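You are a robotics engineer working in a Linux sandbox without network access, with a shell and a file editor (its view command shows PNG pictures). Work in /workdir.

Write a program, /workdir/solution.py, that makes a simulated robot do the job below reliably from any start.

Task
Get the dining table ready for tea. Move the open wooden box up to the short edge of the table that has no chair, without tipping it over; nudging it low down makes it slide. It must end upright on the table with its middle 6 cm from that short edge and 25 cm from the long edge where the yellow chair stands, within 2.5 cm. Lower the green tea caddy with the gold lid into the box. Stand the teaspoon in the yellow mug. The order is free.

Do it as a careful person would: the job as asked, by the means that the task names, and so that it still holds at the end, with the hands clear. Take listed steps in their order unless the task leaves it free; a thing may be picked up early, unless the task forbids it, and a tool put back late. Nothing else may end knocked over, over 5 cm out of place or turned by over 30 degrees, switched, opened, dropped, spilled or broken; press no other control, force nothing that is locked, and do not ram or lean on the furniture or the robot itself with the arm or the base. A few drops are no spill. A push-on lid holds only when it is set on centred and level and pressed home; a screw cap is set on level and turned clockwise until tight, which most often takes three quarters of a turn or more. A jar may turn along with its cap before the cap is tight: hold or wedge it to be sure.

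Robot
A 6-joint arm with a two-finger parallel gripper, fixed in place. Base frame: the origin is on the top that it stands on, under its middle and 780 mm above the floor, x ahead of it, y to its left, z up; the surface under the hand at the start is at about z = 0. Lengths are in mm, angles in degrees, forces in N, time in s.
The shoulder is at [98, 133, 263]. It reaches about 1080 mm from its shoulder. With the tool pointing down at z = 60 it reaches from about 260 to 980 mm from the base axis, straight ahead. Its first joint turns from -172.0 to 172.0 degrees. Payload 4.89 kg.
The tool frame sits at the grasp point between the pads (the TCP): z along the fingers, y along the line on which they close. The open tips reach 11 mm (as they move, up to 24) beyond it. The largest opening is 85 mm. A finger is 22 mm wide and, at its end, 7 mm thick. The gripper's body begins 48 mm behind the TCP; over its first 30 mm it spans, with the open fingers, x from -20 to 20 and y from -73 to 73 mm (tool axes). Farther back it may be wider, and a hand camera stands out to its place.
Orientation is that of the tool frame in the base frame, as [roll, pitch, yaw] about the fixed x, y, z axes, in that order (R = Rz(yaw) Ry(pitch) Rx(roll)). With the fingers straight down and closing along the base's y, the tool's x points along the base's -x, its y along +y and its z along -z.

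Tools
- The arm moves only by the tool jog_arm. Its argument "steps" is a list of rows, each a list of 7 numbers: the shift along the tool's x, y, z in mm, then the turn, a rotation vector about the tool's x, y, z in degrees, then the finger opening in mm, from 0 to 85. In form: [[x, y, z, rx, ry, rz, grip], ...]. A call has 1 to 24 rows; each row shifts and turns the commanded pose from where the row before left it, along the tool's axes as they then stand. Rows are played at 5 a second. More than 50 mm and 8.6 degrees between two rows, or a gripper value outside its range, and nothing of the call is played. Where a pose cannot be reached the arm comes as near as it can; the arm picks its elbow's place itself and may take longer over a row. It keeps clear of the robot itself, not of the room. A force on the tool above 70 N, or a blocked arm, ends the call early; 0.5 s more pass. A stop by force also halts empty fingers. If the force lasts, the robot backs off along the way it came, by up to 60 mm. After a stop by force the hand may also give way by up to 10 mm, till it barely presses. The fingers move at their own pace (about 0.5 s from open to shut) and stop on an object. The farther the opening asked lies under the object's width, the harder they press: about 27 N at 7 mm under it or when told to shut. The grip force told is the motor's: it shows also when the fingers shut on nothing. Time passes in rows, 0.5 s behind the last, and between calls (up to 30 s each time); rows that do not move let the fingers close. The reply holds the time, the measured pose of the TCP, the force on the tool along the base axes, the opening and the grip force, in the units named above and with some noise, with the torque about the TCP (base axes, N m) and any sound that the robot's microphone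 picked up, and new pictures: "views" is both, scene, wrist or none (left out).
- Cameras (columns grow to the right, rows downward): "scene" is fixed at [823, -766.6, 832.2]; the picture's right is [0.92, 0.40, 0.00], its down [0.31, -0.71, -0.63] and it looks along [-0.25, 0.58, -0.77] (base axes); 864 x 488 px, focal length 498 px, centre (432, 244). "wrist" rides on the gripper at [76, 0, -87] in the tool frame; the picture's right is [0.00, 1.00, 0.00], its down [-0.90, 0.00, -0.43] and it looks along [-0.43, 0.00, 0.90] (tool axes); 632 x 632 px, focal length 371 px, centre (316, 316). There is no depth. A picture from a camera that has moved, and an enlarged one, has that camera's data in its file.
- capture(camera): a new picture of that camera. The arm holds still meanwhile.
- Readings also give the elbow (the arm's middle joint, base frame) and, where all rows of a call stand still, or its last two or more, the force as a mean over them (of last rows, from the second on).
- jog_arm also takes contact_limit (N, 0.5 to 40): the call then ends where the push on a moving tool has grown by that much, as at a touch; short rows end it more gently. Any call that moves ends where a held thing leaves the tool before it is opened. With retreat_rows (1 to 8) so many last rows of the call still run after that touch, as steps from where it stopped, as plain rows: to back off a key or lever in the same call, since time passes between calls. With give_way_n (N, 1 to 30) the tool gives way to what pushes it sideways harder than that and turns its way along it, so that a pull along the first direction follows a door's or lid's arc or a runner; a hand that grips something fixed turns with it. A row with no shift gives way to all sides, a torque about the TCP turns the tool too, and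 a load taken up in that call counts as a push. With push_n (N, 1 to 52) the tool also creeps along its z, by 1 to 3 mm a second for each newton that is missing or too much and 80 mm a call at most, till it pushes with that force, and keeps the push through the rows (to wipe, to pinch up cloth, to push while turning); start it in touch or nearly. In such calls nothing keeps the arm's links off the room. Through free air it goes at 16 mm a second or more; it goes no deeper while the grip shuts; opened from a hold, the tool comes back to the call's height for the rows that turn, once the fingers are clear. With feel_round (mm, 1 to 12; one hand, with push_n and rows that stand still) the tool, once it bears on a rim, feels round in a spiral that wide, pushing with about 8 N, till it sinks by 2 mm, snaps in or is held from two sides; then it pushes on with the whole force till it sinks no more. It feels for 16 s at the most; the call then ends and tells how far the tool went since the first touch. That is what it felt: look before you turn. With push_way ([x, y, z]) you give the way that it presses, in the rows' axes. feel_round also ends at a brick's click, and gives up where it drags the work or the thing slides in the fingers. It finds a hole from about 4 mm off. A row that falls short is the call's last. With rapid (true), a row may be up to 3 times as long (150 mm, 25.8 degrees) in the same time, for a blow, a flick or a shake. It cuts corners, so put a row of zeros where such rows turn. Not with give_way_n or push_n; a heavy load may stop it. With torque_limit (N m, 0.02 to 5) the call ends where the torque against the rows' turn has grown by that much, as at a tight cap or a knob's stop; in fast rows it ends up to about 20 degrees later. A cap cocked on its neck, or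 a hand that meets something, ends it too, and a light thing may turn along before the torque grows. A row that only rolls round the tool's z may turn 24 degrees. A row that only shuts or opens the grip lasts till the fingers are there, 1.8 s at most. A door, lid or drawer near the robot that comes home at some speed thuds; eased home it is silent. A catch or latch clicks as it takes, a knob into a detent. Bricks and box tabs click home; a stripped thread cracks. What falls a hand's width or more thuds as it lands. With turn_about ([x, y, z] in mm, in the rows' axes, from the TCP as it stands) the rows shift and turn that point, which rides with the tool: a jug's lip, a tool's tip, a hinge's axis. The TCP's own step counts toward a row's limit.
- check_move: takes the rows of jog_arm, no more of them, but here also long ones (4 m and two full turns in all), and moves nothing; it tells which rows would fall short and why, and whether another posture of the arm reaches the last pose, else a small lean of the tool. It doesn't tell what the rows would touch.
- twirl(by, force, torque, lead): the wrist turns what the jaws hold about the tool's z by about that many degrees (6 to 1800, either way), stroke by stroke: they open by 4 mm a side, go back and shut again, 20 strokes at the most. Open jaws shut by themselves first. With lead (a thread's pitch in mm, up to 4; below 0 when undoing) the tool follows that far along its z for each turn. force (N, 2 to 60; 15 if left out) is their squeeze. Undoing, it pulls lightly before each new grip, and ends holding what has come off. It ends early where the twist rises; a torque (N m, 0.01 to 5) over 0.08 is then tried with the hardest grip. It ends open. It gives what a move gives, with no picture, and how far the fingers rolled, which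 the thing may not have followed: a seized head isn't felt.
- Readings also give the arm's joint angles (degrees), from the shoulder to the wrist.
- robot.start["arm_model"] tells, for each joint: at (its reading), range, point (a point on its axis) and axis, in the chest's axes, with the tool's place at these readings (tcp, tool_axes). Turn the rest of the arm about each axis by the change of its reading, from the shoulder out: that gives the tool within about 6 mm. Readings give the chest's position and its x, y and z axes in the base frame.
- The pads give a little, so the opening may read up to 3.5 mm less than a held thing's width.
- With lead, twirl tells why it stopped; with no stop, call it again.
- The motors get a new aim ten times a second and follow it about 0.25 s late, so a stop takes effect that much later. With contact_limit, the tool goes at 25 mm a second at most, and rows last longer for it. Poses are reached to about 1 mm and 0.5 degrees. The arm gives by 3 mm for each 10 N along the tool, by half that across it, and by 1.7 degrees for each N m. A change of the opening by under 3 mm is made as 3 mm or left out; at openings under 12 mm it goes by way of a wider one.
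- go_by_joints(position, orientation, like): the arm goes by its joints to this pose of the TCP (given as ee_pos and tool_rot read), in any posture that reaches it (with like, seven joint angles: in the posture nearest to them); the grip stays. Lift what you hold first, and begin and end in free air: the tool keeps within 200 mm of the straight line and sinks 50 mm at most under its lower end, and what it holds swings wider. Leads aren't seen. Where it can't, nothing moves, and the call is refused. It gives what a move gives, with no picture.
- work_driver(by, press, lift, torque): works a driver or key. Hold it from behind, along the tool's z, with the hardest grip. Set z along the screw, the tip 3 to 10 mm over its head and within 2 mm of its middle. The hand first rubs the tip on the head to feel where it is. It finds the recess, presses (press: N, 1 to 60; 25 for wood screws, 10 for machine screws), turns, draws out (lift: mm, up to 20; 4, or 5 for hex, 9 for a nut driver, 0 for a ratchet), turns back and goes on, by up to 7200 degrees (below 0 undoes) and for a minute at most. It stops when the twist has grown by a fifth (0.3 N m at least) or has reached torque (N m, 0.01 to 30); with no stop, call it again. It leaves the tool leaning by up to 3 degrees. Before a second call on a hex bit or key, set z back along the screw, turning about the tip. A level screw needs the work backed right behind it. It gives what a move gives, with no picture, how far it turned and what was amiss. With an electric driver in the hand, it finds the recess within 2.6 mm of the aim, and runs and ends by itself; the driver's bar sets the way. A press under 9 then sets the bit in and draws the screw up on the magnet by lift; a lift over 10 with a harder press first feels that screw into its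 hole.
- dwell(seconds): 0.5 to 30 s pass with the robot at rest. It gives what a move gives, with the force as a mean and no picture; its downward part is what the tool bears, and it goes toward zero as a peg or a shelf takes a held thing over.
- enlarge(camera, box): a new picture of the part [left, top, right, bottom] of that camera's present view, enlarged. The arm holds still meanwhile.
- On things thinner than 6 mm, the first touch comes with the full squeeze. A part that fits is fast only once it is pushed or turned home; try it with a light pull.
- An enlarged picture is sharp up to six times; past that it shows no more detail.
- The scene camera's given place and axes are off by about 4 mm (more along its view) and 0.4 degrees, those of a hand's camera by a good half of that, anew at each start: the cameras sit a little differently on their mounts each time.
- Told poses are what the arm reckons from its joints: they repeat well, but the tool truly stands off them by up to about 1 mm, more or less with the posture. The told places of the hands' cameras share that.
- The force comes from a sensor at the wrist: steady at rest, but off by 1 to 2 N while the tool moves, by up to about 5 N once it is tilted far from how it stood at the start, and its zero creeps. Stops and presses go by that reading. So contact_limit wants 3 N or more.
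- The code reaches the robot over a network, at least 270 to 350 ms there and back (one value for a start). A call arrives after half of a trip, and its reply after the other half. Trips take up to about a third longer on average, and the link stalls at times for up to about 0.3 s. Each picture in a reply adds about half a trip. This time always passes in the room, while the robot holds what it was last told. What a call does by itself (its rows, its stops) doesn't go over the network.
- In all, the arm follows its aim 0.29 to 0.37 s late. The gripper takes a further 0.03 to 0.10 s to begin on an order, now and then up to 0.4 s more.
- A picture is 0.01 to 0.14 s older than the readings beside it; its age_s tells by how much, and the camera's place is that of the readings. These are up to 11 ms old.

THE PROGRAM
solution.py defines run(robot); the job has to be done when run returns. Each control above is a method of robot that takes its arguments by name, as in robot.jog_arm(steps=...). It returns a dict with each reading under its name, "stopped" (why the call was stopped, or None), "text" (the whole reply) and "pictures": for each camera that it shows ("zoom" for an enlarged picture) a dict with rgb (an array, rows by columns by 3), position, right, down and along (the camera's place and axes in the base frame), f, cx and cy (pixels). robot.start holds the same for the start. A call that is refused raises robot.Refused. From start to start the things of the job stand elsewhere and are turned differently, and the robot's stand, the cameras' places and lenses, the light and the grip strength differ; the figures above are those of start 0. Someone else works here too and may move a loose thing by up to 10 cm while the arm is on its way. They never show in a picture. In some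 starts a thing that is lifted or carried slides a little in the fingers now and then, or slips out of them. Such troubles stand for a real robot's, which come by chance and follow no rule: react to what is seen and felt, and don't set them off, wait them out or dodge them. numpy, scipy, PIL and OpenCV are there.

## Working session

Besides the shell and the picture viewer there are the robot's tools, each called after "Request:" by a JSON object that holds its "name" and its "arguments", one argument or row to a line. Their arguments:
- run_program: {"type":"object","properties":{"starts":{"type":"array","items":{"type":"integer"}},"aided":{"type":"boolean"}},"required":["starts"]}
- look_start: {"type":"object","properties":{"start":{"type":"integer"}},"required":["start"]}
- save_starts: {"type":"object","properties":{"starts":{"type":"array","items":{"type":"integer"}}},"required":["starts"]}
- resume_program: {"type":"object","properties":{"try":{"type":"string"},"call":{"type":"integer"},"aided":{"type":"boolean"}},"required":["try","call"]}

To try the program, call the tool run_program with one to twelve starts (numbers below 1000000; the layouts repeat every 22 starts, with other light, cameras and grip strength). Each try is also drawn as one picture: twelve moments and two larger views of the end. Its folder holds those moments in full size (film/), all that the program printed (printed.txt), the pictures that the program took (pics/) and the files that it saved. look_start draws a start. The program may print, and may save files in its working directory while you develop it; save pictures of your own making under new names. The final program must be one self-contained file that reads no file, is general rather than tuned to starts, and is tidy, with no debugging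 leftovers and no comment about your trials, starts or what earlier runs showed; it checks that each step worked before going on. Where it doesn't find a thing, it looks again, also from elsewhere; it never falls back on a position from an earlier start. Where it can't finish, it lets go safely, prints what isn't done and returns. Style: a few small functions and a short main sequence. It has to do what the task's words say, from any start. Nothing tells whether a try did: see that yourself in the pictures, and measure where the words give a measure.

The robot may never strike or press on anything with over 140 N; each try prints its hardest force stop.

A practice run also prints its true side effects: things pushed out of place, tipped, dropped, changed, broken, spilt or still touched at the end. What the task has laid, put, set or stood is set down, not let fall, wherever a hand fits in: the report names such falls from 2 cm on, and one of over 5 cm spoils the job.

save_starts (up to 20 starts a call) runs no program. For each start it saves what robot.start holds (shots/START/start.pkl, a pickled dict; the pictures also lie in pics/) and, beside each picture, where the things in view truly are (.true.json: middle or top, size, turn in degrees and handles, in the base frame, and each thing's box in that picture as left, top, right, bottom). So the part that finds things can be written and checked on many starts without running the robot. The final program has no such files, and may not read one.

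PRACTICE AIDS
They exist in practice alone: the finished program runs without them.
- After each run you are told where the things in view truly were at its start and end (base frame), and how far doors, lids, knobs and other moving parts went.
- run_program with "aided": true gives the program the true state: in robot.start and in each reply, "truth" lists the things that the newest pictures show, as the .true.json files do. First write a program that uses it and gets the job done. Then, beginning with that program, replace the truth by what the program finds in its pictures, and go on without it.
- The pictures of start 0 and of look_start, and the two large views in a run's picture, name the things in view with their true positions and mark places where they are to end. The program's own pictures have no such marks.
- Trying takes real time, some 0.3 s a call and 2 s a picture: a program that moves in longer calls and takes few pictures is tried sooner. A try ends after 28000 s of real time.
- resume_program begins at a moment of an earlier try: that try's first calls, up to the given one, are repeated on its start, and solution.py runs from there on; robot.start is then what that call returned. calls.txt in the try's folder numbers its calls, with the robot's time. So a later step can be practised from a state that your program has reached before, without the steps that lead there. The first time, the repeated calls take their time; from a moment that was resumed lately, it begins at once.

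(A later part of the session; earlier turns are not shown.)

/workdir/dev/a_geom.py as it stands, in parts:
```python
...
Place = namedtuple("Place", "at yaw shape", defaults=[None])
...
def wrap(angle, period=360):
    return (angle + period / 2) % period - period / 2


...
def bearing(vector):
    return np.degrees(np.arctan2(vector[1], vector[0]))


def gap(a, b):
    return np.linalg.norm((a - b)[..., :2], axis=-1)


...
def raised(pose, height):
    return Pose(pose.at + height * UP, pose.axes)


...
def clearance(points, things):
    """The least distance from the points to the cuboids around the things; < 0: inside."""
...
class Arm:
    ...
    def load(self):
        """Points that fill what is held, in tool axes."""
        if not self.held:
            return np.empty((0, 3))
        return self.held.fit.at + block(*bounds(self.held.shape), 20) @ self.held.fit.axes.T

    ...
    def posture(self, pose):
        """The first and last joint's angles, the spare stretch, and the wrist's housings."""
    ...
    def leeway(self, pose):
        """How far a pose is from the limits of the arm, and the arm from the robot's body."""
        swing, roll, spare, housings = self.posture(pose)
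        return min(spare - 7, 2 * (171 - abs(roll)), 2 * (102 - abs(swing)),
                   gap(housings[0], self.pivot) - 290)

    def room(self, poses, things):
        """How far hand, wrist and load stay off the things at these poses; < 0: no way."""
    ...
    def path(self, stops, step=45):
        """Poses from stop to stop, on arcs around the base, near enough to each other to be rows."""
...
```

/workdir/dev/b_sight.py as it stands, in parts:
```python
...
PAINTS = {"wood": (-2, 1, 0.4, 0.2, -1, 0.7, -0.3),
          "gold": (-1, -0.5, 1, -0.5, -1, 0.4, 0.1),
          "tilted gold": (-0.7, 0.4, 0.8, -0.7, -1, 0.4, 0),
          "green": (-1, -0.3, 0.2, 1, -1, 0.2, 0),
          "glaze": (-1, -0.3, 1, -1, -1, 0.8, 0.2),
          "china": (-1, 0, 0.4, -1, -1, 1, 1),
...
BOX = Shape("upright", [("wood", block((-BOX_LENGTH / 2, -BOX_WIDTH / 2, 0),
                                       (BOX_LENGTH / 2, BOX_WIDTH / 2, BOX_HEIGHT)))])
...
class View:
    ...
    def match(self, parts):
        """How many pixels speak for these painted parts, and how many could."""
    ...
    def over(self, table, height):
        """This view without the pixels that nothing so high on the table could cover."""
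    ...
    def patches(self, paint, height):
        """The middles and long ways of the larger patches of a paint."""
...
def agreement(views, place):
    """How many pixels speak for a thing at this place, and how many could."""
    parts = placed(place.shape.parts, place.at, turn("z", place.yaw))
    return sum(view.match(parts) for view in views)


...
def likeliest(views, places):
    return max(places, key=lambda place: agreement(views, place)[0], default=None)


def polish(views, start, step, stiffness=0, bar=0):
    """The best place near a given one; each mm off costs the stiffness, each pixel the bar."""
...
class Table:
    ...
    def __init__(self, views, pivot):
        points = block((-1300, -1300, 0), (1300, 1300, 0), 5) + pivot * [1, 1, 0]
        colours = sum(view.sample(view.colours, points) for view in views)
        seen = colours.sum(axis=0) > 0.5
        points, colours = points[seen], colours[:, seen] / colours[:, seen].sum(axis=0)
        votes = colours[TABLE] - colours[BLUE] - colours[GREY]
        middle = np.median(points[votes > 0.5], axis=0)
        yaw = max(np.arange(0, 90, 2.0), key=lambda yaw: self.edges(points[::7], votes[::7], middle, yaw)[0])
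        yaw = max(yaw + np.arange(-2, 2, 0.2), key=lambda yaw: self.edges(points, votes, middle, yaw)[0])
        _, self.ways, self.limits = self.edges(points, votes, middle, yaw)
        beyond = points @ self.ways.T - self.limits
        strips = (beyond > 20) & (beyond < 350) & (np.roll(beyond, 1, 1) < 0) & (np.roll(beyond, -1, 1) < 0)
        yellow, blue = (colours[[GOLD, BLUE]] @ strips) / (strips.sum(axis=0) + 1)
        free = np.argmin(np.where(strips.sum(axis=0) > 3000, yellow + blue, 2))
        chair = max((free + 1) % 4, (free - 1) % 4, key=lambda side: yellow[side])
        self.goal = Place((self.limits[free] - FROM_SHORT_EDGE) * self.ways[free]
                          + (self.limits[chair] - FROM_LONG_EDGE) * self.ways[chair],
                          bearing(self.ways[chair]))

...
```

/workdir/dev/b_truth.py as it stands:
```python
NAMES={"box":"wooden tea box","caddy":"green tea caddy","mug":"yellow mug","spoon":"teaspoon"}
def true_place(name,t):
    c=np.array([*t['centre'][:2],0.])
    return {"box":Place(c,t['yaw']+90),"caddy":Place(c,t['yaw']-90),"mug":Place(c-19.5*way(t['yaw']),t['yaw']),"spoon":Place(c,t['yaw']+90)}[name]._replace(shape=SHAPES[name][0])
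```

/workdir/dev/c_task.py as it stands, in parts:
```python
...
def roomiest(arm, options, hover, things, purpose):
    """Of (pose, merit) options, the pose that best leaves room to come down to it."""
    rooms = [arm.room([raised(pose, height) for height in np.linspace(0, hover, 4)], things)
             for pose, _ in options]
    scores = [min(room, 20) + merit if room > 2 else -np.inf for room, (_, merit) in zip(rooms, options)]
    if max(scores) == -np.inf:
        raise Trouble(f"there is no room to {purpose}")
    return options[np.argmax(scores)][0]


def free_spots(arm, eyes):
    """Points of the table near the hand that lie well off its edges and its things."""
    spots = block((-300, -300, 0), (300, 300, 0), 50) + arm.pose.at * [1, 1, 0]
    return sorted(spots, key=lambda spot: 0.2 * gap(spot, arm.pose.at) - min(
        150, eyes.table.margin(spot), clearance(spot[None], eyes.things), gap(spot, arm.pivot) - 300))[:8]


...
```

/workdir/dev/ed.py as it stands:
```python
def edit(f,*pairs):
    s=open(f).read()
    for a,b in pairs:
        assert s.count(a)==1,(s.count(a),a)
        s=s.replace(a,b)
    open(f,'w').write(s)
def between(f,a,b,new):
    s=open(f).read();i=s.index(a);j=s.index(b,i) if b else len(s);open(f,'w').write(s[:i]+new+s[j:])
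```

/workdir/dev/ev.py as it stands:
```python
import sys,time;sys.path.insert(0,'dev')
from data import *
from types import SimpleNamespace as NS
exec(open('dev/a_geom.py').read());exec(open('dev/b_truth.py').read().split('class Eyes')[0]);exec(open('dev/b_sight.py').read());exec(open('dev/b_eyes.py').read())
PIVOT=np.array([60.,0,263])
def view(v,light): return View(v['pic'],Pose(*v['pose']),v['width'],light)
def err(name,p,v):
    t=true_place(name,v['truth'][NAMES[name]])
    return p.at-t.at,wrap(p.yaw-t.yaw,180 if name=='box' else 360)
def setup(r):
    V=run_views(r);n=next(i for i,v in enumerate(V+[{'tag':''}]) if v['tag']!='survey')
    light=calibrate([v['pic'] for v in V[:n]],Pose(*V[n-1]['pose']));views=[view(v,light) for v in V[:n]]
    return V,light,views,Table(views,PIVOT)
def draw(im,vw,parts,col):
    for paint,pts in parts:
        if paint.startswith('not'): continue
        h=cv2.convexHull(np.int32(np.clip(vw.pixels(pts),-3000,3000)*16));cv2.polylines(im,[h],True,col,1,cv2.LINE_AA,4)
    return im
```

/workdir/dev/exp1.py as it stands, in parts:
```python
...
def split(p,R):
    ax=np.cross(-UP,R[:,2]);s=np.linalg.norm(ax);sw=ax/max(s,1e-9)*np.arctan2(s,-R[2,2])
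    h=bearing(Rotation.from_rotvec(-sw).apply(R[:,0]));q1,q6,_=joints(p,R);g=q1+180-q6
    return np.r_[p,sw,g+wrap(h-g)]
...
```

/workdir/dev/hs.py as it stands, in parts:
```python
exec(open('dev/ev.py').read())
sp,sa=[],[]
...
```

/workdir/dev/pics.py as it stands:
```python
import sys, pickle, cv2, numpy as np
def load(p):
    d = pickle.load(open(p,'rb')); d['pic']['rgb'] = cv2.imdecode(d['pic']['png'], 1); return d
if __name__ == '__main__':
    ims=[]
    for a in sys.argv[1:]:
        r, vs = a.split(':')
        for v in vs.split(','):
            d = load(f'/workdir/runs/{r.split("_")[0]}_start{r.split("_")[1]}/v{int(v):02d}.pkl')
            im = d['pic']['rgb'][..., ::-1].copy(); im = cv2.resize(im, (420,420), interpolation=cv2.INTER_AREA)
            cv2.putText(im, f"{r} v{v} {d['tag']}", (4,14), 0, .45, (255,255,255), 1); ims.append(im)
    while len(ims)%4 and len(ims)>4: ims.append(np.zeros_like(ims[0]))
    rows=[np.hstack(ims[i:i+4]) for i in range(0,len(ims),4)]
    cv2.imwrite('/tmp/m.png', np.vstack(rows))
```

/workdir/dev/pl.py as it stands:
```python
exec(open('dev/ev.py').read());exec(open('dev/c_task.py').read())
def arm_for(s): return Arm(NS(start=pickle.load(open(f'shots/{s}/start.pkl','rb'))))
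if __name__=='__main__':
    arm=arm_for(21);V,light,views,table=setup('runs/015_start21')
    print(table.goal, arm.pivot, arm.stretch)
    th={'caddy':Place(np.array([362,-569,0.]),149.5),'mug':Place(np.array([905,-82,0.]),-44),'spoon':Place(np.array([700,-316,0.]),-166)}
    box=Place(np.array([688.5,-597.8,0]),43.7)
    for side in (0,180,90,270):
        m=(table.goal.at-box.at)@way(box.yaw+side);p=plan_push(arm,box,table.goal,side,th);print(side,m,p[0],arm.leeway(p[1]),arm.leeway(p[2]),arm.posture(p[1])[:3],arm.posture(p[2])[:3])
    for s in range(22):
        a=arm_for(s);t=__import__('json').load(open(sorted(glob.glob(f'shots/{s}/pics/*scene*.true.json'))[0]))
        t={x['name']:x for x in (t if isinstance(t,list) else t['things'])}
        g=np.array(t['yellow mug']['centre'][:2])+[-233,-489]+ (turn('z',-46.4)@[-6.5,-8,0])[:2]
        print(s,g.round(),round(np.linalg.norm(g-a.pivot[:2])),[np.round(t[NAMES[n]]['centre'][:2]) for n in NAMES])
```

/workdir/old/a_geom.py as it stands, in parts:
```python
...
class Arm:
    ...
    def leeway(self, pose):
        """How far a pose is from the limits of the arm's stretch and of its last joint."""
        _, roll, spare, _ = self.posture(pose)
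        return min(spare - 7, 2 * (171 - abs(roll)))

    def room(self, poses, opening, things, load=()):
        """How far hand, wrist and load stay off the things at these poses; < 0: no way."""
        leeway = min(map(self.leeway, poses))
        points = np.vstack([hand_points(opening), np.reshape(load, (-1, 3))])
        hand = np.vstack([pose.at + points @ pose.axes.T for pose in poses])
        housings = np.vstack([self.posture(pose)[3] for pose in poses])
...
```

Request:
{"name": "run_program", "arguments": {
  "starts": [40,41,42,43,44,45,46,47,48,49,50,51],
  "aided": true
}}

```text
start 40: the program ran to its end; ended at 216 s after 92 calls; force stops 0; side effects: none; picture: runs/026_start40/film.png
truly, at the start (base frame, mm): wooden tea box middle [555.0, -485.0, 43.0], turned -45.0 degrees; dining table top [364.0, 74.0, 0.0], turned -46.0 degrees; green tea caddy middle [447.0, -270.0, 48.0], turned 38.0 degrees; teaspoon middle [743.0, -284.0, 6.0], turned -142.0 degrees; yellow mug middle [883.0, -62.0, 46.0], turned -45.0 degrees; green tea caddy lid middle [448.0, -270.0, 100.0], turned to -0.0 degrees (shut 0.0, open 110.0)
truly, at the end (base frame, mm): wooden tea box middle [634.0, -553.0, 43.0], turned -47.0 degrees; dining table top [364.0, 74.0, 0.0], turned -46.0 degrees; green tea caddy middle [631.0, -556.0, 54.0], turned 43.0 degrees; teaspoon middle [887.0, -50.0, 65.0], turned 70.0 degrees; yellow mug middle [883.0, -62.0, 46.0], turned -45.0 degrees
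truly, parts that move: green tea caddy lid turns from 0 (shut) to 110 (open) degrees: -0 at the start, -0 to 0.7 on the way, -0 at the end
The table is ready for tea.

start 41: the program ran to its end; ended at 203 s after 91 calls; force stops 0; side effects: none; picture: runs/026_start41/film.png
truly, at the start (base frame, mm): wooden tea box middle [582.0, -532.0, 43.0], turned -45.0 degrees; dining table top [293.0, 4.0, 0.0], turned -46.0 degrees; green tea caddy middle [480.0, -453.0, 48.0], turned 53.0 degrees; teaspoon middle [567.0, -343.0, 6.0], turned 115.0 degrees; yellow mug middle [812.0, -133.0, 46.0], turned -45.0 degrees; green tea caddy lid middle [481.0, -453.0, 100.0], turned to -0.0 degrees (shut 0.0, open 110.0)
truly, at the end (base frame, mm): wooden tea box middle [565.0, -623.0, 43.0], turned -47.0 degrees; dining table top [293.0, 4.0, 0.0], turned -46.0 degrees; green tea caddy middle [562.0, -622.0, 54.0], turned 43.0 degrees; teaspoon middle [818.0, -123.0, 65.0], turned 84.0 degrees; yellow mug middle [812.0, -133.0, 46.0], turned -45.0 degrees
truly, parts that move: green tea caddy lid turns from 0 (shut) to 110 (open) degrees: -0 at the start, -0 to 0.1 on the way, -0 at the end
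The table is ready for tea.

start 42: the program ran to its end; ended at 366 s after 151 calls; force stops 0; side effects: none; picture: runs/026_start42/film.png
truly, at the start (base frame, mm): wooden tea box middle [517.0, -256.0, 43.0], turned -45.0 degrees; dining table top [329.0, 39.0, 0.0], turned -46.0 degrees; green tea caddy middle [395.0, -663.0, 48.0], turned -132.0 degrees; teaspoon middle [827.0, -303.0, 6.0], turned -6.0 degrees; yellow mug middle [848.0, -98.0, 46.0], turned -45.0 degrees; green tea caddy lid middle [394.0, -663.0, 100.0], turned to -0.0 degrees (shut 0.0, open 110.0)
truly, at the end (base frame, mm): wooden tea box middle [603.0, -590.0, 43.0], turned -47.0 degrees; dining table top [329.0, 39.0, 0.0], turned -46.0 degrees; green tea caddy middle [606.0, -596.0, 54.0], turned -137.0 degrees; teaspoon middle [857.0, -87.0, 67.0], turned 84.0 degrees; yellow mug middle [848.0, -98.0, 46.0], turned -45.0 degrees
truly, parts that move: green tea caddy lid turns from 0 (shut) to 110 (open) degrees: -0 at the start, -0 to 69.4 on the way, -0 at the end
Trouble: the caddy has slid in the fingers.
The table is ready for tea.

start 43: the program ran to its end; ended at 277 s after 113 calls; force stops 0; side effects: none; picture: runs/026_start43/film.png
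truly, at the start (base frame, mm): wooden tea box middle [857.0, -435.0, 43.0], turned -45.0 degrees; dining table top [399.0, 39.0, 0.0], turned -46.0 degrees; green tea caddy middle [362.0, -570.0, 48.0], turned -121.0 degrees; teaspoon middle [762.0, -260.0, 6.0], turned 101.0 degrees; yellow mug middle [918.0, -98.0, 46.0], turned -45.0 degrees; green tea caddy lid middle [361.0, -570.0, 100.0], turned to -0.0 degrees (shut 0.0, open 110.0)
truly, at the end (base frame, mm): wooden tea box middle [678.0, -588.0, 43.0], turned -46.0 degrees; dining table top [399.0, 39.0, 0.0], turned -46.0 degrees; green tea caddy middle [678.0, -588.0, 54.0], turned -136.0 degrees; teaspoon middle [922.0, -84.0, 64.0], turned 84.0 degrees; yellow mug middle [918.0, -98.0, 46.0], turned -45.0 degrees
truly, parts that move: green tea caddy lid turns from 0 (shut) to 110 (open) degrees: -0 at the start, -0 to 0.5 on the way, -0 at the end
Trouble: there is no room to lower the caddy into the box.
The table is ready for tea.

start 44: the program ran to its end; ended at 218 s after 91 calls; force stops 0; side effects: none; picture: runs/026_start44/film.png
truly, at the start (base frame, mm): wooden tea box middle [589.0, -522.0, 43.0], turned -45.0 degrees; dining table top [329.0, 39.0, 0.0], turned -46.0 degrees; green tea caddy middle [473.0, -334.0, 48.0], turned 128.0 degrees; teaspoon middle [839.0, -362.0, 6.0], turned 162.0 degrees; yellow mug middle [848.0, -98.0, 46.0], turned -45.0 degrees; green tea caddy lid middle [474.0, -334.0, 100.0], turned to -0.0 degrees (shut 0.0, open 110.0)
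truly, at the end (base frame, mm): wooden tea box middle [604.0, -587.0, 43.0], turned -46.0 degrees; dining table top [329.0, 39.0, 0.0], turned -46.0 degrees; green tea caddy middle [605.0, -586.0, 54.0], turned -136.0 degrees; teaspoon middle [851.0, -85.0, 64.0], turned 84.0 degrees; yellow mug middle [848.0, -98.0, 46.0], turned -45.0 degrees
truly, parts that move: green tea caddy lid turns from 0 (shut) to 110 (open) degrees: -0 at the start, -0 to 0.1 on the way, -0 at the end
The table is ready for tea.

start 45: the program ran to its end; ended at 211 s after 91 calls; force stops 0; side effects: none; picture: runs/026_start45/film.png
truly, at the start (base frame, mm): wooden tea box middle [589.0, -498.0, 43.0], turned -45.0 degrees; dining table top [258.0, 39.0, 0.0], turned -46.0 degrees; green tea caddy middle [308.0, -474.0, 48.0], turned 19.0 degrees; teaspoon middle [506.0, -343.0, 6.0], turned 75.0 degrees; yellow mug middle [777.0, -98.0, 46.0], turned -45.0 degrees; green tea caddy lid middle [308.0, -475.0, 100.0], turned to -0.0 degrees (shut 0.0, open 110.0)
truly, at the end (base frame, mm): wooden tea box middle [533.0, -591.0, 43.0], turned -47.0 degrees; dining table top [258.0, 39.0, 0.0], turned -46.0 degrees; green tea caddy middle [532.0, -591.0, 54.0], turned 43.0 degrees; teaspoon middle [782.0, -88.0, 65.0], turned 82.0 degrees; yellow mug middle [777.0, -98.0, 46.0], turned -45.0 degrees
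truly, parts that move: green tea caddy lid turns from 0 (shut) to 110 (open) degrees: -0 at the start, -0 to 0.2 on the way, -0 at the end
The table is ready for tea.

start 46: the program ran to its end; ended at 351 s after 151 calls; force stops 0; side effects: none; picture: runs/026_start46/film.png
truly, at the start (base frame, mm): wooden tea box middle [625.0, -470.0, 43.0], turned -45.0 degrees; dining table top [293.0, 74.0, 0.0], turned -47.0 degrees; green tea caddy middle [385.0, -479.0, 48.0], turned -128.0 degrees; teaspoon middle [782.0, -315.0, 6.0], turned -173.0 degrees; yellow mug middle [812.0, -63.0, 46.0], turned -45.0 degrees; green tea caddy lid middle [384.0, -479.0, 100.0], turned to -0.0 degrees (shut 0.0, open 110.0)
truly, at the end (base frame, mm): wooden tea box middle [569.0, -549.0, 43.0], turned -46.0 degrees; dining table top [293.0, 74.0, 0.0], turned -47.0 degrees; teaspoon middle [813.0, -50.0, 63.0], turned 66.0 degrees; yellow mug middle [812.0, -63.0, 46.0], turned -45.0 degrees
truly, parts that move: green tea caddy lid turns from 0 (shut) to 110 (open) degrees: -0 at the start, -0 to 41.8 on the way, -0 at the end
Trouble: the caddy has slid in the fingers.
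The table is ready for tea.

start 47: the program ran to its end; ended at 226 s after 96 calls; force stops 0; side effects: none; picture: runs/026_start47/film.png
truly, at the start (base frame, mm): wooden tea box middle [461.0, -544.0, 43.0], turned -45.0 degrees; dining table top [293.0, 74.0, 0.0], turned -46.0 degrees; green tea caddy middle [301.0, -496.0, 48.0], turned -10.0 degrees; teaspoon middle [590.0, -274.0, 6.0], turned -66.0 degrees; yellow mug middle [812.0, -62.0, 46.0], turned -45.0 degrees; green tea caddy lid middle [301.0, -497.0, 100.0], turned to -0.0 degrees (shut 0.0, open 110.0)
truly, at the end (base frame, mm): wooden tea box middle [567.0, -552.0, 43.0], turned -47.0 degrees; dining table top [293.0, 74.0, 0.0], turned -46.0 degrees; green tea caddy middle [560.0, -549.0, 54.0], turned 44.0 degrees; teaspoon middle [814.0, -49.0, 64.0], turned 68.0 degrees; yellow mug middle [812.0, -62.0, 46.0], turned -45.0 degrees
truly, parts that move: green tea caddy lid turns from 0 (shut) to 110 (open) degrees: -0 at the start, -0 to 0.1 on the way, -0 at the end
The table is ready for tea.

start 48: the program ran to its end; ended at 228 s after 93 calls; force stops 0; side effects: none; picture: runs/026_start48/film.png
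truly, at the start (base frame, mm): wooden tea box middle [619.0, -409.0, 43.0], turned -45.0 degrees; green tea caddy middle [360.0, -572.0, 48.0], turned -145.0 degrees; teaspoon middle [883.0, -324.0, 6.0], turned -114.0 degrees; yellow mug middle [848.0, -98.0, 46.0], turned -45.0 degrees; green tea caddy lid middle [359.0, -572.0, 100.0], turned to -0.0 degrees (shut 0.0, open 110.0)
truly, at the end (base frame, mm): wooden tea box middle [602.0, -588.0, 43.0], turned -46.0 degrees; green tea caddy middle [602.0, -590.0, 54.0], turned -137.0 degrees; teaspoon middle [853.0, -88.0, 65.0], turned 83.0 degrees; yellow mug middle [848.0, -98.0, 46.0], turned -45.0 degrees
truly, parts that move: green tea caddy lid turns from 0 (shut) to 110 (open) degrees: -0 at the start, -0 to 0.1 on the way, -0 at the end
The table is ready for tea.

start 49: the program ran to its end; ended at 326 s after 135 calls; force stops 0; side effects: none; picture: runs/026_start49/film.png
truly, at the start (base frame, mm): wooden tea box middle [503.0, -295.0, 43.0], turned -45.0 degrees; dining table top [329.0, 110.0, 0.0], turned -46.0 degrees; green tea caddy middle [416.0, -566.0, 48.0], turned 75.0 degrees; teaspoon middle [762.0, -290.0, 6.0], turned 144.0 degrees; yellow mug middle [848.0, -27.0, 46.0], turned -45.0 degrees; coaster middle [298.0, 90.0, 4.0], turned -45.0 degrees
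truly, at the end (base frame, mm): wooden tea box middle [606.0, -522.0, 43.0], turned -47.0 degrees; dining table top [329.0, 110.0, 0.0], turned -46.0 degrees; green tea caddy middle [604.0, -518.0, 54.0], turned 44.0 degrees; teaspoon middle [856.0, -16.0, 67.0], turned 79.0 degrees; yellow mug middle [848.0, -27.0, 46.0], turned -45.0 degrees
truly, parts that move: green tea caddy lid turns from 0 (shut) to 110 (open) degrees: -0 at the start, -0 to 0.2 on the way, -0 at the end
Trouble: the spoon slipped out of the fingers.
The table is ready for tea.

start 50: the program ran to its end; ended at 23 s after 15 calls; force stops 0; side effects: none; picture: runs/026_start50/film.png
truly, at the start (base frame, mm): wooden tea box middle [493.0, -579.0, 43.0], turned -45.0 degrees; dining table top [364.0, 4.0, 0.0], turned -46.0 degrees; green tea caddy middle [311.0, -589.0, 48.0], turned 150.0 degrees; teaspoon middle [729.0, -425.0, 6.0], turned 94.0 degrees; yellow mug middle [883.0, -133.0, 46.0], turned -45.0 degrees; green tea caddy lid middle [311.0, -588.0, 100.0], turned to -0.0 degrees (shut 0.0, open 110.0)
truly, at the end (base frame, mm): wooden tea box middle [493.0, -579.0, 43.0], turned -45.0 degrees; dining table top [364.0, 4.0, 0.0], turned -46.0 degrees; green tea caddy middle [311.0, -589.0, 48.0], turned 150.0 degrees; teaspoon middle [729.0, -425.0, 6.0], turned 94.0 degrees; yellow mug middle [883.0, -133.0, 46.0], turned -45.0 degrees; green tea caddy lid middle [311.0, -588.0, 100.0], turned to -0.0 degrees (shut 0.0, open 110.0)
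truly, parts that move: green tea caddy lid turns from 0 (shut) to 110 (open) degrees: -0 at the start, -0 to -0 on the way, -0 at the end
Trouble: there is no free way for the arm.
Trouble: the mug is nowhere to be seen.
Trouble: there is no free way for the arm.
Trouble: the box is nowhere to be seen.
Trouble: there is no free way for the arm.
Trouble: the box is nowhere to be seen.
Trouble: there is no free way for the arm.
Trouble: there is no free way for the arm.
Trouble: the mug is nowhere to be seen.
Trouble: there is no free way for the arm.
Trouble: the box is nowhere to be seen.
Trouble: there is no free way for the arm.
Trouble: the box is nowhere to be seen.
Trouble: there is no free way for the arm.
Trouble: there is no free way for the arm.
Trouble: the mug is nowhere to be seen.
Trouble: there is no free way for the arm.
Trouble: the box is nowhere to be seen.
Trouble: there is no free way for the arm.
Trouble: the box is nowhere to be seen.
Trouble: there is no free way for the arm.
Trouble: there is no free way for the arm.
Trouble: the mug is nowhere to be seen.
Trouble: there is no free way for the arm.
Trouble: the box is nowhere to be seen.
Trouble: there is no free way for the arm.
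Trouble: the box is nowhere to be seen.
Trouble: there is no free way for the arm.
Trouble: there is no free way for the arm.
Trouble: the mug is nowhere to be seen.
Trouble: there is no free way for the arm.
Trouble: the box is nowhere to be seen.
Trouble: there is no free way for the arm.
Trouble: the box is nowhere to be seen.
Trouble: there is no free way for the arm.
Trouble: there is no free way for the arm.
Not done: stand the teaspoon in the mug; lower the caddy into the box; move the box to the table's edge

start 51: the program ran to its end; ended at 215 s after 91 calls; force stops 0; side effects: none; picture: runs/026_start51/film.png
truly, at the start (base frame, mm): wooden tea box middle [643.0, -526.0, 43.0], turned -45.0 degrees; dining table top [329.0, 39.0, 0.0], turned -47.0 degrees; green tea caddy middle [343.0, -549.0, 48.0], turned -86.0 degrees; teaspoon middle [733.0, -288.0, 6.0], turned -17.0 degrees; yellow mug middle [848.0, -98.0, 46.0], turned -45.0 degrees; green tea caddy lid middle [342.0, -550.0, 100.0], turned to -0.0 degrees (shut 0.0, open 110.0)
truly, at the end (base frame, mm): wooden tea box middle [595.0, -582.0, 43.0], turned -47.0 degrees; dining table top [329.0, 39.0, 0.0], turned -47.0 degrees; green tea caddy middle [595.0, -582.0, 54.0], turned -137.0 degrees; teaspoon middle [852.0, -87.0, 64.0], turned 84.0 degrees; yellow mug middle [848.0, -98.0, 46.0], turned -45.0 degrees
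truly, parts that move: green tea caddy lid turns from 0 (shut) to 110 (open) degrees: -0 at the start, -0 to 1.2 on the way, -0 at the end
The table is ready for tea.
```

```bash
cd /workdir && head -12 runs/026_start50/log.txt; head -8 runs/026_start50/calls.txt; cat > /tmp/t.py <<'EOF'
import sys; sys.argv=['x']
exec(open('dev/pl.py').read().split("if __name__")[0])
for s in range(40):
    st=pickle.load(open(f'shots/{s}/start.pkl','rb')); a=arm_for(s)
    print(s,np.round(st['ee_pos']),np.round(st['tool_rot']),np.round(st['joint angles']),round(a.leeway(a.pose)))
EOF
python3 /tmp/t.py
```

```text
== survey False
== stand_spoon False
== let_go True
== survey False
== lower_caddy False
== let_go True
== survey False
== slide_box False
== let_go True
== survey False
== survey False
== stand_spoon False
1 1.4 s jog_arm
2 2.9 s jog_arm
3 4.4 s jog_arm
4 6.0 s jog_arm
5 7.5 s jog_arm
6 8.9 s jog_arm
7 10.5 s jog_arm
8 12.0 s jog_arm
0 [551.  -0. 345.] [ 180.    0. -180.] [-16.  -1.   0. 106. 105.  90. -16.] 172
1 [ 236. -574.  369.] [ 180.    0. -180.] [-86.  13.   0.  86. 100.  90. -86.] 32
2 [614. -83. 360.] [-180.    0. -180.] [-22.   8.   0.  94. 102.  90. -22.] 159
3 [ 418. -246.  333.] [-180.    0. -180.] [-52.  -9.   0. 115. 106.  90. -52.] 99
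4 [ 371. -519.  359.] [-180.    0.  180.] [-72.  14.   0.  86. 101.  90. -72.] 60
5 [ 525. -251.  306.] [-180.   -0.  180.] [-43.   6.   0. 105. 110.  90. -43.] 118
6 [ 534. -239.  322.] [-180.    0. -180.] [-41.   6.   0. 103. 108.  90. -42.] 121
7 [ 384. -457.  323.] [ 180.    0. -180.] [-69.   9.   0.  98. 107.  90. -69.] 67
8 [ 208. -503.  303.] [-180.    0. -180.] [-88.   6.   0. 106. 111.  90. -88.] 27
9 [ 463. -202.  393.] [-180.    0. -180.] [-44.  -8.   0. 105.  97.  90. -44.] 116
10 [610.  20. 407.] [180.   0. 180.] [-12.   6.   0.  90.  95.  90. -12.] 180
11 [530. -28. 343.] [ 180.    0. -180.] [-20.  -4.   0. 109. 105.  90. -20.] 164
12 [ 525. -151.  376.] [-180.    0. -180.] [-34.  -2.   0. 102. 100.  90. -34.] 136
13 [ 371. -240.  382.] [ 180.    0. -180.] [-58. -16.   0. 113.  97.  90. -58.] 89
14 [537. -10. 312.] [-180.    0. -180.] [-18.  -1.   0. 111. 110.  90. -18.] 169
15 [ 430. -423.  351.] [ 180.   -0. -180.] [-63.   9.   0.  95. 103.  90. -63.] 79
16 [ 171. -464.  308.] [ 180.    0. -180.] [-93.  -1.   0. 112. 111.  90. -93.] 18
17 [ 468. -304.  358.] [-180.    0. -180.] [-52.   1.   0. 102. 103.  90. -52.] 100
18 [ 242. -509.  405.] [ 180.    0. -180.] [-85.   5.   0.  91.  96.  90. -85.] 35
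19 [ 276. -362.  320.] [-180.    0. -180.] [-78. -10.   0. 118. 108.  90. -78.] 48
20 [ 456. -400.  393.] [-180.    0. -180.] [-59.   8.   0.  89.  97.  90. -59.] 86
21 [ 513. -373.  348.] [-180.    0. -180.] [-53.  12.   0.  91. 103.  90. -53.] 99
22 [ 574. -172.  336.] [ 180.    0. -180.] [-33.   6.   0.  99. 106.  90. -33.] 138
23 [ 306. -382.  325.] [ 180.    0. -180.] [-74.  -5.   0. 113. 108.  90. -75.] 55
24 [ 386. -369.  322.] [-180.    0. -180.] [-64.   0.   0. 108. 108.  90. -64.] 75
25 [602. -50. 322.] [180.   0. 180.] [-20.   7.   0. 101. 108.  90. -20.] 165
26 [ 214. -410.  344.] [-180.    0. -180.] [-87.  -8.   0. 113. 104.  90. -87.] 29
27 [ 379. -455.  333.] [180.   0. 180.] [-69.   8.   0.  98. 106.  90. -69.] 66
28 [ 566. -126.  344.] [-180.    0.  180.] [-29.   4.   0. 101. 105.  90. -29.] 146
29 [ 412. -486.  340.] [ 180.    0. -180.] [-67.  14.   0.  90. 104.  90. -67.] 70
30 [612.  59. 380.] [-180.    0.  180.] [-8.  7.  0. 92. 99. 90. -8.] 188
31 [ 391. -356.  332.] [-180.    0.  180.] [-63.  -1.   0. 108. 107.  90. -63.] 78
32 [ 300. -444.  413.] [ 180.    0. -180.] [-77.  -0.   0.  95.  95.  90. -77.] 50
33 [536. -72. 370.] [180.   0. 180.] [-25.  -3.   0. 104. 101.  90. -25.] 154
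34 [606. 159. 403.] [-180.    0.  180.] [ 3.  8.  0. 87. 96. 90.  3.] 199
35 [ 292. -510.  376.] [180.   0. 180.] [-79.   8.   0.  92. 100.  90. -79.] 45
36 [ 455. -177.  380.] [-180.    0. -180.] [-42. -10.   0. 109.  99.  90. -42.] 120
37 [577. -45. 348.] [-180.    0. -180.] [-20.   3.   0. 102. 104.  90. -20.] 164
38 [570. -55. 396.] [ 180.    0. -180.] [-21.   1.   0.  96.  97.  90. -21.] 161
39 [572. -30. 394.] [-180.    0. -180.] [-19.   1.   0.  97.  98.  90. -19.] 167
```

Request:
{"name": "save_starts", "arguments": {
  "starts": [50]
}}

```text
shots/50: start.pkl, pics/000_scene.true.json, pics/000_wrist.true.json
```

```bash
cd /workdir && sed -i 's/in range(40)/in [50]/' /tmp/t.py && python3 /tmp/t.py; cut -c1-200 runs/026_start42/log.txt | grep -v "survey<" | sed -n 24,75p; echo; cut -c1-200 runs/026_start46/log.txt | grep -v "survey<" | sed -n 24,62p
```

```text
50 [  56. -536.  378.] [-180.    0.  180.] [-105.    4.    0.   96.  100.   90. -105.] -6
v12 inspect box<lower_caddy 82 [ 548 -275  259] 31.6
    find box [ 521.9 -258.4] 45.1 upright 0.89
v13 inspect caddy<lower_caddy 87 [ 409 -695  260] 31.6
    find caddy [ 396.  -668.4] 137.3 shut 0.94
v14 stayed caddy<lower_caddy 92 [ 396 -668  140] 85.2
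    stayed True [ 397.6 -667.9] 137.1 shut
    feel False left [ 0.1  0.2 -0.9] F[-0.3, -0.2, 0.2] w85.2
v15 stayed caddy<lower_caddy 98 [ 398 -668   74] 85.2
    stayed True [ 399.1 -669.2] 136.8 shut
v16 lower_caddy<lower_caddy 103 [ 398 -668  179] 76.0 [caddy [418.0, -683.0, 59.0] y-130.0 t26] [lid [407.0, -675.0, 147.0] yNone tNone]
== lower_caddy False
    feel True left [  0.9  -0.6 117. ] F[0.1, 0.2, -0.9] w76.0
    feel False left [-0.2  0.1  0.4] F[0.4, 0.2, -0.1] w76.0
== land_caddy True
== let_go True
    find caddy [ 463.6 -583.8] 145.3 open 0.65
    find spoon None None
    find box [ 521.8 -258.9] -135.3 upright 0.91
    find mug [837.9 -88.1] -45.0 upright 0.88
v22 inspect mug<survey 149 [869 -91 261] 85.2
    find mug [839.3 -85.3] -46.9 upright 0.92
    floor_pattern 0.075
== survey True
v23 inspect box<slide_box 154 [ 548 -273  260] 85.2 [lid [474.0, -589.0, 127.0] yNone tNone]
    find box [ 521.9 -258.5] 44.8 upright 0.89
v24 stayed box<slide_box 158 [ 462 -199  144] 60.1
    stayed True [ 521.7 -261. ] 44.6 upright
    feel False left [-0.2 -0.5 -0.3] F[0.7, 0.1, 0.5] w60.1
v25 stayed box<slide_box 166 [ 462 -201   33] 60.1
    stayed True [ 521.6 -260.8] 44.5 upright
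    feel False left [-0.4 -0.4  0.7] F[-0.2, 1.0, 0.3] w60.1
v26 inspect box<slide_box 186 [ 726 -520  260] 60.1 [box [701.0, -502.0, 43.0] y-47.0 t0]
    find box [ 705.4 -505.3] 43.1 upright 0.92
v27 stayed box<slide_box 191 [ 799 -417  142] 60.1
    stayed True [ 698.1 -507.4] 42.4 upright
    feel False left [ 0.5  0.2 -0. ] F[0.4, -0.1, 0.4] w60.1
v28 stayed box<slide_box 198 [ 794 -420   33] 60.1
    stayed True [ 698.1 -507.4] 42.4 upright
    feel False left [-0.3  0.5  0.2] F[1.6, -0.3, -0.1] w60.1
v29 inspect box<slide_box 212 [ 625 -615  259] 60.1 [box [603.0, -590.0, 43.0] y-47.0 t0]
    find box [ 606.1 -595.1] -137.2 upright 0.91
== slide_box True
    find caddy [ 477.5 -594.2] 139.9 open 0.71
    find spoon None None
    find box [ 602.1 -595.3] -137.2 upright 0.9
    find mug [837.6 -87.9] -45.2 upright 0.89
v35 inspect mug<survey 248 [866 -92 260] 85.2
    find mug [838.2 -85.5] -6.7 upright 0.92
    floor_pattern 0.063
== survey True
v36 inspect box<lower_caddy 253 [ 619 -616  260] 85.2
    find box [ 601.5 -650.4] -61.0 upright 0.54

v12 inspect box<lower_caddy 86 [ 645 -487  259] 31.6
    find box [ 625.5 -467.2] 44.8 upright 0.88
v13 inspect caddy<lower_caddy 90 [ 400 -500  260] 31.6
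    find caddy [ 384.  -477.4] 141.4 shut 0.93
v14 stayed caddy<lower_caddy 95 [ 384 -478  140] 85.2
    stayed True [ 384.4 -477.9] 141.5 shut
    feel False left [-0.2  0.3  0.2] F[-0.2, -0.4, 0.6] w85.2
v15 stayed caddy<lower_caddy 102 [ 384 -478   75] 85.2
    stayed True [ 385.8 -478.8] 141.8 shut
v16 lower_caddy<lower_caddy 107 [ 384 -477  180] 75.6 [caddy [420.0, -497.0, 107.0] y-129.0 t40] [lid [384.0, -478.0, 174.0] yNone tNone]
== lower_caddy False
    feel True left [-0.2  0.  76.3] F[0.0, -0.3, -1.3] w75.6
    feel False left [-0.  -0.2  0.2] F[-0.4, 0.4, -0.9] w75.6
== land_caddy True
== let_go True
    find spoon None None
    find box [ 621.9 -467.3] 44.4 upright 0.92
    find caddy [ 411.6 -442. ] 148.2 shut 0.78
    find mug [796.6 -49.1] -44.7 upright 0.83
v22 inspect mug<survey 156 [828 -50 261] 85.2
    find mug [797.7 -47.7] -46.0 upright 0.85
    floor_pattern 0.105
== survey True
v23 inspect box<slide_box 161 [ 644 -487  261] 85.2
    find box [ 625.2 -467.1] 44.7 upright 0.88
v24 stayed box<slide_box 166 [ 566 -406  143] 60.4
    stayed True [ 625.3 -468.4] 45.3 upright
    feel False left [ 0.6 -0.3 -0.1] F[-0.6, -0.5, -0.3] w60.4
v25 stayed box<slide_box 174 [ 566 -409   33] 60.4
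    stayed True [ 624.7 -467.3] 44.7 upright
    feel False left [-0.2  0.9 -0.5] F[-1.4, -0.1, -0.7] w60.4
v26 inspect box<slide_box 184 [ 663 -501  260] 60.4 [box [638.0, -483.0, 43.0] y-47.0 t0]
    find box [ 638.2 -480.4] 43.2 upright 0.88
v27 stayed box<slide_box 189 [ 734 -391  143] 60.4
    stayed True [ 638.  -481.1] 42.6 upright
    feel False left [-0.4 -0.8 -0.7] F[-0.3, -1.1, 1.0] w60.4
v28 stayed box<slide_box 197 [ 733 -394   32] 60.4
    stayed True [ 639.7 -479.7] 42.3 upright
    feel False left [0.1 0.1 0.8] F[0.5, -0.2, 0.8] w60.4
```

```bash
cd /workdir && cut -c1-200 runs/026_start42/log.txt | grep -v "survey<" | sed -n 74,110p; python3 dev/pics.py 026_42:16,36,37,38
```

```text
v36 inspect box<lower_caddy 253 [ 619 -616  260] 85.2
    find box [ 601.5 -650.4] -61.0 upright 0.54
v37 inspect caddy<lower_caddy 256 [ 495 -618  260] 85.2
    find caddy [ 465.6 -584.6] 141.0 open 0.75
   !! heard: click [ 456. -576.  129.] [-180.    0.  124.] [-66.  38.   0.  86. 125.  90. -11.] aim [ 455. -576.  115.] [ 0.  0. -1.] [-0.57  0.82  0.  ]
    feel True left [ 1.1 -0.6 14.1] F[-0.1, -0.2, 0.9] w0.0
v38 inspect caddy<lower_caddy 278 [ 482 -609  260] 0.0 [lid [463.0, -580.0, 100.0] yNone tNone]
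    find caddy [ 466.8 -585.7] 140.8 shut 0.94
v39 stayed caddy<lower_caddy 284 [ 467 -585  139] 85.2
    stayed True [ 467.3 -584.8] 141.2 shut
    feel False left [ 0.9  0.6 -0.3] F[-0.6, -0.2, 0.1] w85.2
v40 stayed caddy<lower_caddy 290 [ 468 -584   75] 85.2
    stayed True [ 468.5 -585.8] 140.7 shut
v41 lower_caddy<lower_caddy 295 [ 468 -585  180] 75.6 [caddy [463.0, -581.0, 152.0] y-129.0 t0] [lid [462.0, -580.0, 205.0] yNone tNone]
v42 stayed box<lower_caddy 299 [ 601 -651  185] 75.6 [caddy [596.0, -653.0, 157.0] y-62.0 t1] [lid [595.0, -654.0, 210.0] yNone tNone]
    stayed True [ 606.4 -653.9] -46.9 upright
    feel True left [ 0.2 -0.2 48.2] F[-0.3, 0.0, 0.7] w75.3
v43 inspect box<lower_caddy 313 [ 504 -675  260] 75.3 [caddy [506.0, -673.0, 231.0] y175.0 t4] [lid [504.0, -669.0, 284.0] yNone tNone]
    find box [ 603.5 -596.2] 43.4 upright 0.97
v44 stayed box<lower_caddy 317 [ 603 -596  187] 75.3 [caddy [603.0, -594.0, 157.0] y-136.0 t4] [lid [599.0, -592.0, 209.0] yNone tNone]
    stayed True [ 605.3 -596.5] 43.4 upright
    feel False left [0.5 0.2 0. ] F[-0.3, 0.4, -0.9] w75.3
v45 stayed box<lower_caddy 323 [ 606 -596  116] 75.3 [caddy [606.0, -594.0, 87.0] y-137.0 t5] [lid [602.0, -592.0, 139.0] yNone tNone]
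    stayed True [ 604.1 -597.7] 43.8 upright
    feel True left [ 0.3  0.3 15. ] F[0.0, 0.2, -0.9] w75.3
v46 inspect caddy<lower_caddy 333 [ 623 -619  261] 85.2 [caddy [606.0, -596.0, 54.0] y-137.0 t0] [lid [606.0, -595.0, 106.0] yNone tNone]
    find caddy [ 610.4 -600.8] 132.9 shut 0.97
== lower_caddy True
    find caddy [ 614.1 -605.5] 131.2 shut 0.59
    find spoon None None
    find box [ 604.7 -595.3] 43.5 upright 0.76
    find mug [837.8 -88.5] -46.3 upright 0.89
v52 inspect mug<survey 366 [869 -89 255] 85.2
    find mug [836.8 -86. ] -45.1 upright 0.91
    floor_pattern 0.062
== survey True
```

View /tmp/m.png

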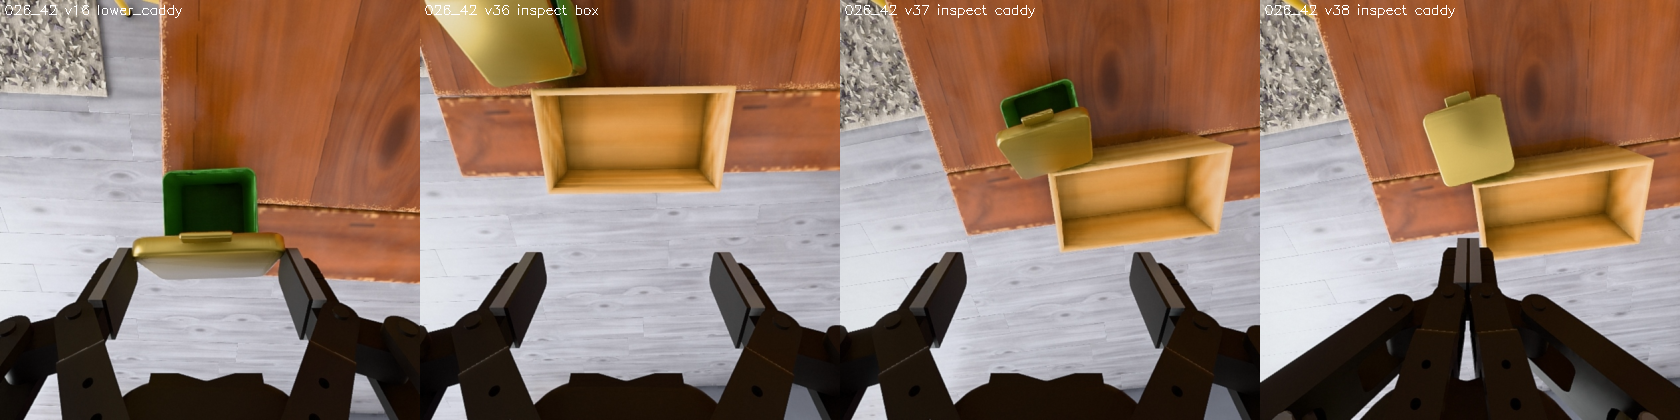

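```bash
cd /workdir && python3 - <<'EOF'
exec(open('dev/ed.py').read())
edit('dev/a_geom.py',('''        """How far a pose is from the limits of the arm, and the arm from the robot's body."""
        swing, roll, spare, housings = self.posture(pose)
        return min(spare - 7, 2 * (171 - abs(roll)), 2 * (102 - abs(swing)),
                   gap(housings[0], self.pivot) - 290)
''','''        """How far a pose is from the limits of the arm's stretch and of its last joint."""
        _, roll, spare, _ = self.posture(pose)
        return min(spare - 7, 2 * (171 - abs(roll)))

    def off_body(self, pose):
        """How far a low pose is from those in which the arm would meet the robot's body."""
        swing, _, _, housings = self.posture(pose)
        return min(5 * (104 - abs(swing)), gap(housings[0], self.pivot) - 285)
'''))
edit('dev/c_task.py',('''    rooms = [arm.room([raised(pose, height) for height in np.linspace(0, hover, 4)], things)
             for pose, _ in options]
''','''    rooms = [min(arm.room([raised(pose, height) for height in np.linspace(0, hover, 4)], things),
                 arm.off_body(pose)) for pose, _ in options]
'''),('''    """Points of the table near the hand that lie well off its edges and its things."""
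''','''    """Points of the table near the hand, well off its edges, its things and the box's goal."""
    things = {**eyes.things, "goal": eyes.table.goal}
'''),('clearance(spot[None], eyes.things), gap(spot','clearance(spot[None], things), gap(spot'))
edit('dev/b_sight.py',('bearing(self.ways[chair]))','bearing(self.ways[chair]), BOX)'))
EOF
cat > dev/ev4.py <<'EOF'
import re
exec(open('dev/ev.py').read())
import sys
for r in sorted(glob.glob(sys.argv[1])):
    if not os.path.exists(r+'/log.txt'): continue
    cur=None
    for line in open(r+'/log.txt'):
        m=re.match(r'v(\d+) (.*?)<',line)
        if m: cur=int(m.group(1)),m.group(2); continue
        m=re.match(r'\s+find (\w+) \[\s*(\S+)\s+(\S+)\s*\] (\S+) (\w+) (\S+)',line)
        if m:
            name=m.group(1); T=pickle.load(open(f'{r}/v{cur[0]:02d}.pkl','rb'))['truth']
            if NAMES[name] not in T: continue
            t=true_place(name,T[NAMES[name]]); e=np.hypot(float(m.group(2))-t.at[0],float(m.group(3))-t.at[1]); a=wrap(float(m.group(4))-t.yaw,180 if name=='box' else 360)
            lim=(9,4) if cur[1]!='survey' else (16,12)
            if e>lim[0] or (abs(a)>lim[1] and name!='mug' and not (name=='caddy' and abs(T[NAMES[name]]['centre'][2]-54)<2)): print(r,cur,name,round(e),round(a),m.group(5),m.group(6))
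EOF
python3 dev/ev4.py 'runs/02[156]_*'
cat > /tmp/t.py <<'EOF'
exec(open('dev/ev.py').read())
V,light,views,table=setup('runs/026_start42')
v=V[35]; vw=view(v,light).over(table,85)
t=true_place('box',v['truth'][NAMES['box']])._replace(shape=BOX)
print(agreement([vw],t), agreement([vw],Place(np.array([601.5,-650.4,0]),-61,BOX)))
for p in vw.patches('wood',42.5):
    s=likeliest([vw],[Place(p.at,p.yaw+a,BOX) for a in range(0,360,30)]); q=polish([vw],s,8)
    print(p.at.round(),round(p.yaw),s.yaw,agreement([vw],s),q.at.round(),q.yaw,agreement([vw],q))
m=np.tensordot(PAINTS['wood'],vw.colours,1); cv2.imwrite('/tmp/m.png',np.uint8(np.clip(128+m*64,0,255)))
EOF
python3 /tmp/t.py
```

```text
runs/025_start0 (18, 'inspect caddy') caddy 6 7 open 0.68
runs/025_start2 (16, 'inspect caddy') caddy 10 -3 open 0.61
runs/025_start3 (14, 'survey') caddy 6 180 fallen 0.62
runs/025_start3 (16, 'inspect caddy') caddy 5 -180 fallen 0.69
runs/025_start3 (18, 'inspect caddy') caddy 5 -180 fallen 0.68
runs/025_start3 (21, 'inspect caddy') caddy 5 -180 fallen 0.69
runs/026_start42 (34, 'survey') caddy 20 -1 open 0.71
runs/026_start42 (36, 'inspect box') box 60 76 upright 0.54
runs/026_start49 (35, 'survey') caddy 16 178 shut 0.66
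runs/026_start49 (46, 'survey') caddy 16 180 shut 0.66
[37431.14738159 48892.        ] [24577.68397217 30577.        ]
[ 554. -601.    0.] 43 162.70781326293945 [21289.50578003 53975.00390625] [ 554. -606.    0.] 169.01908441063034 [23850.70419617 53542.00390625]
```

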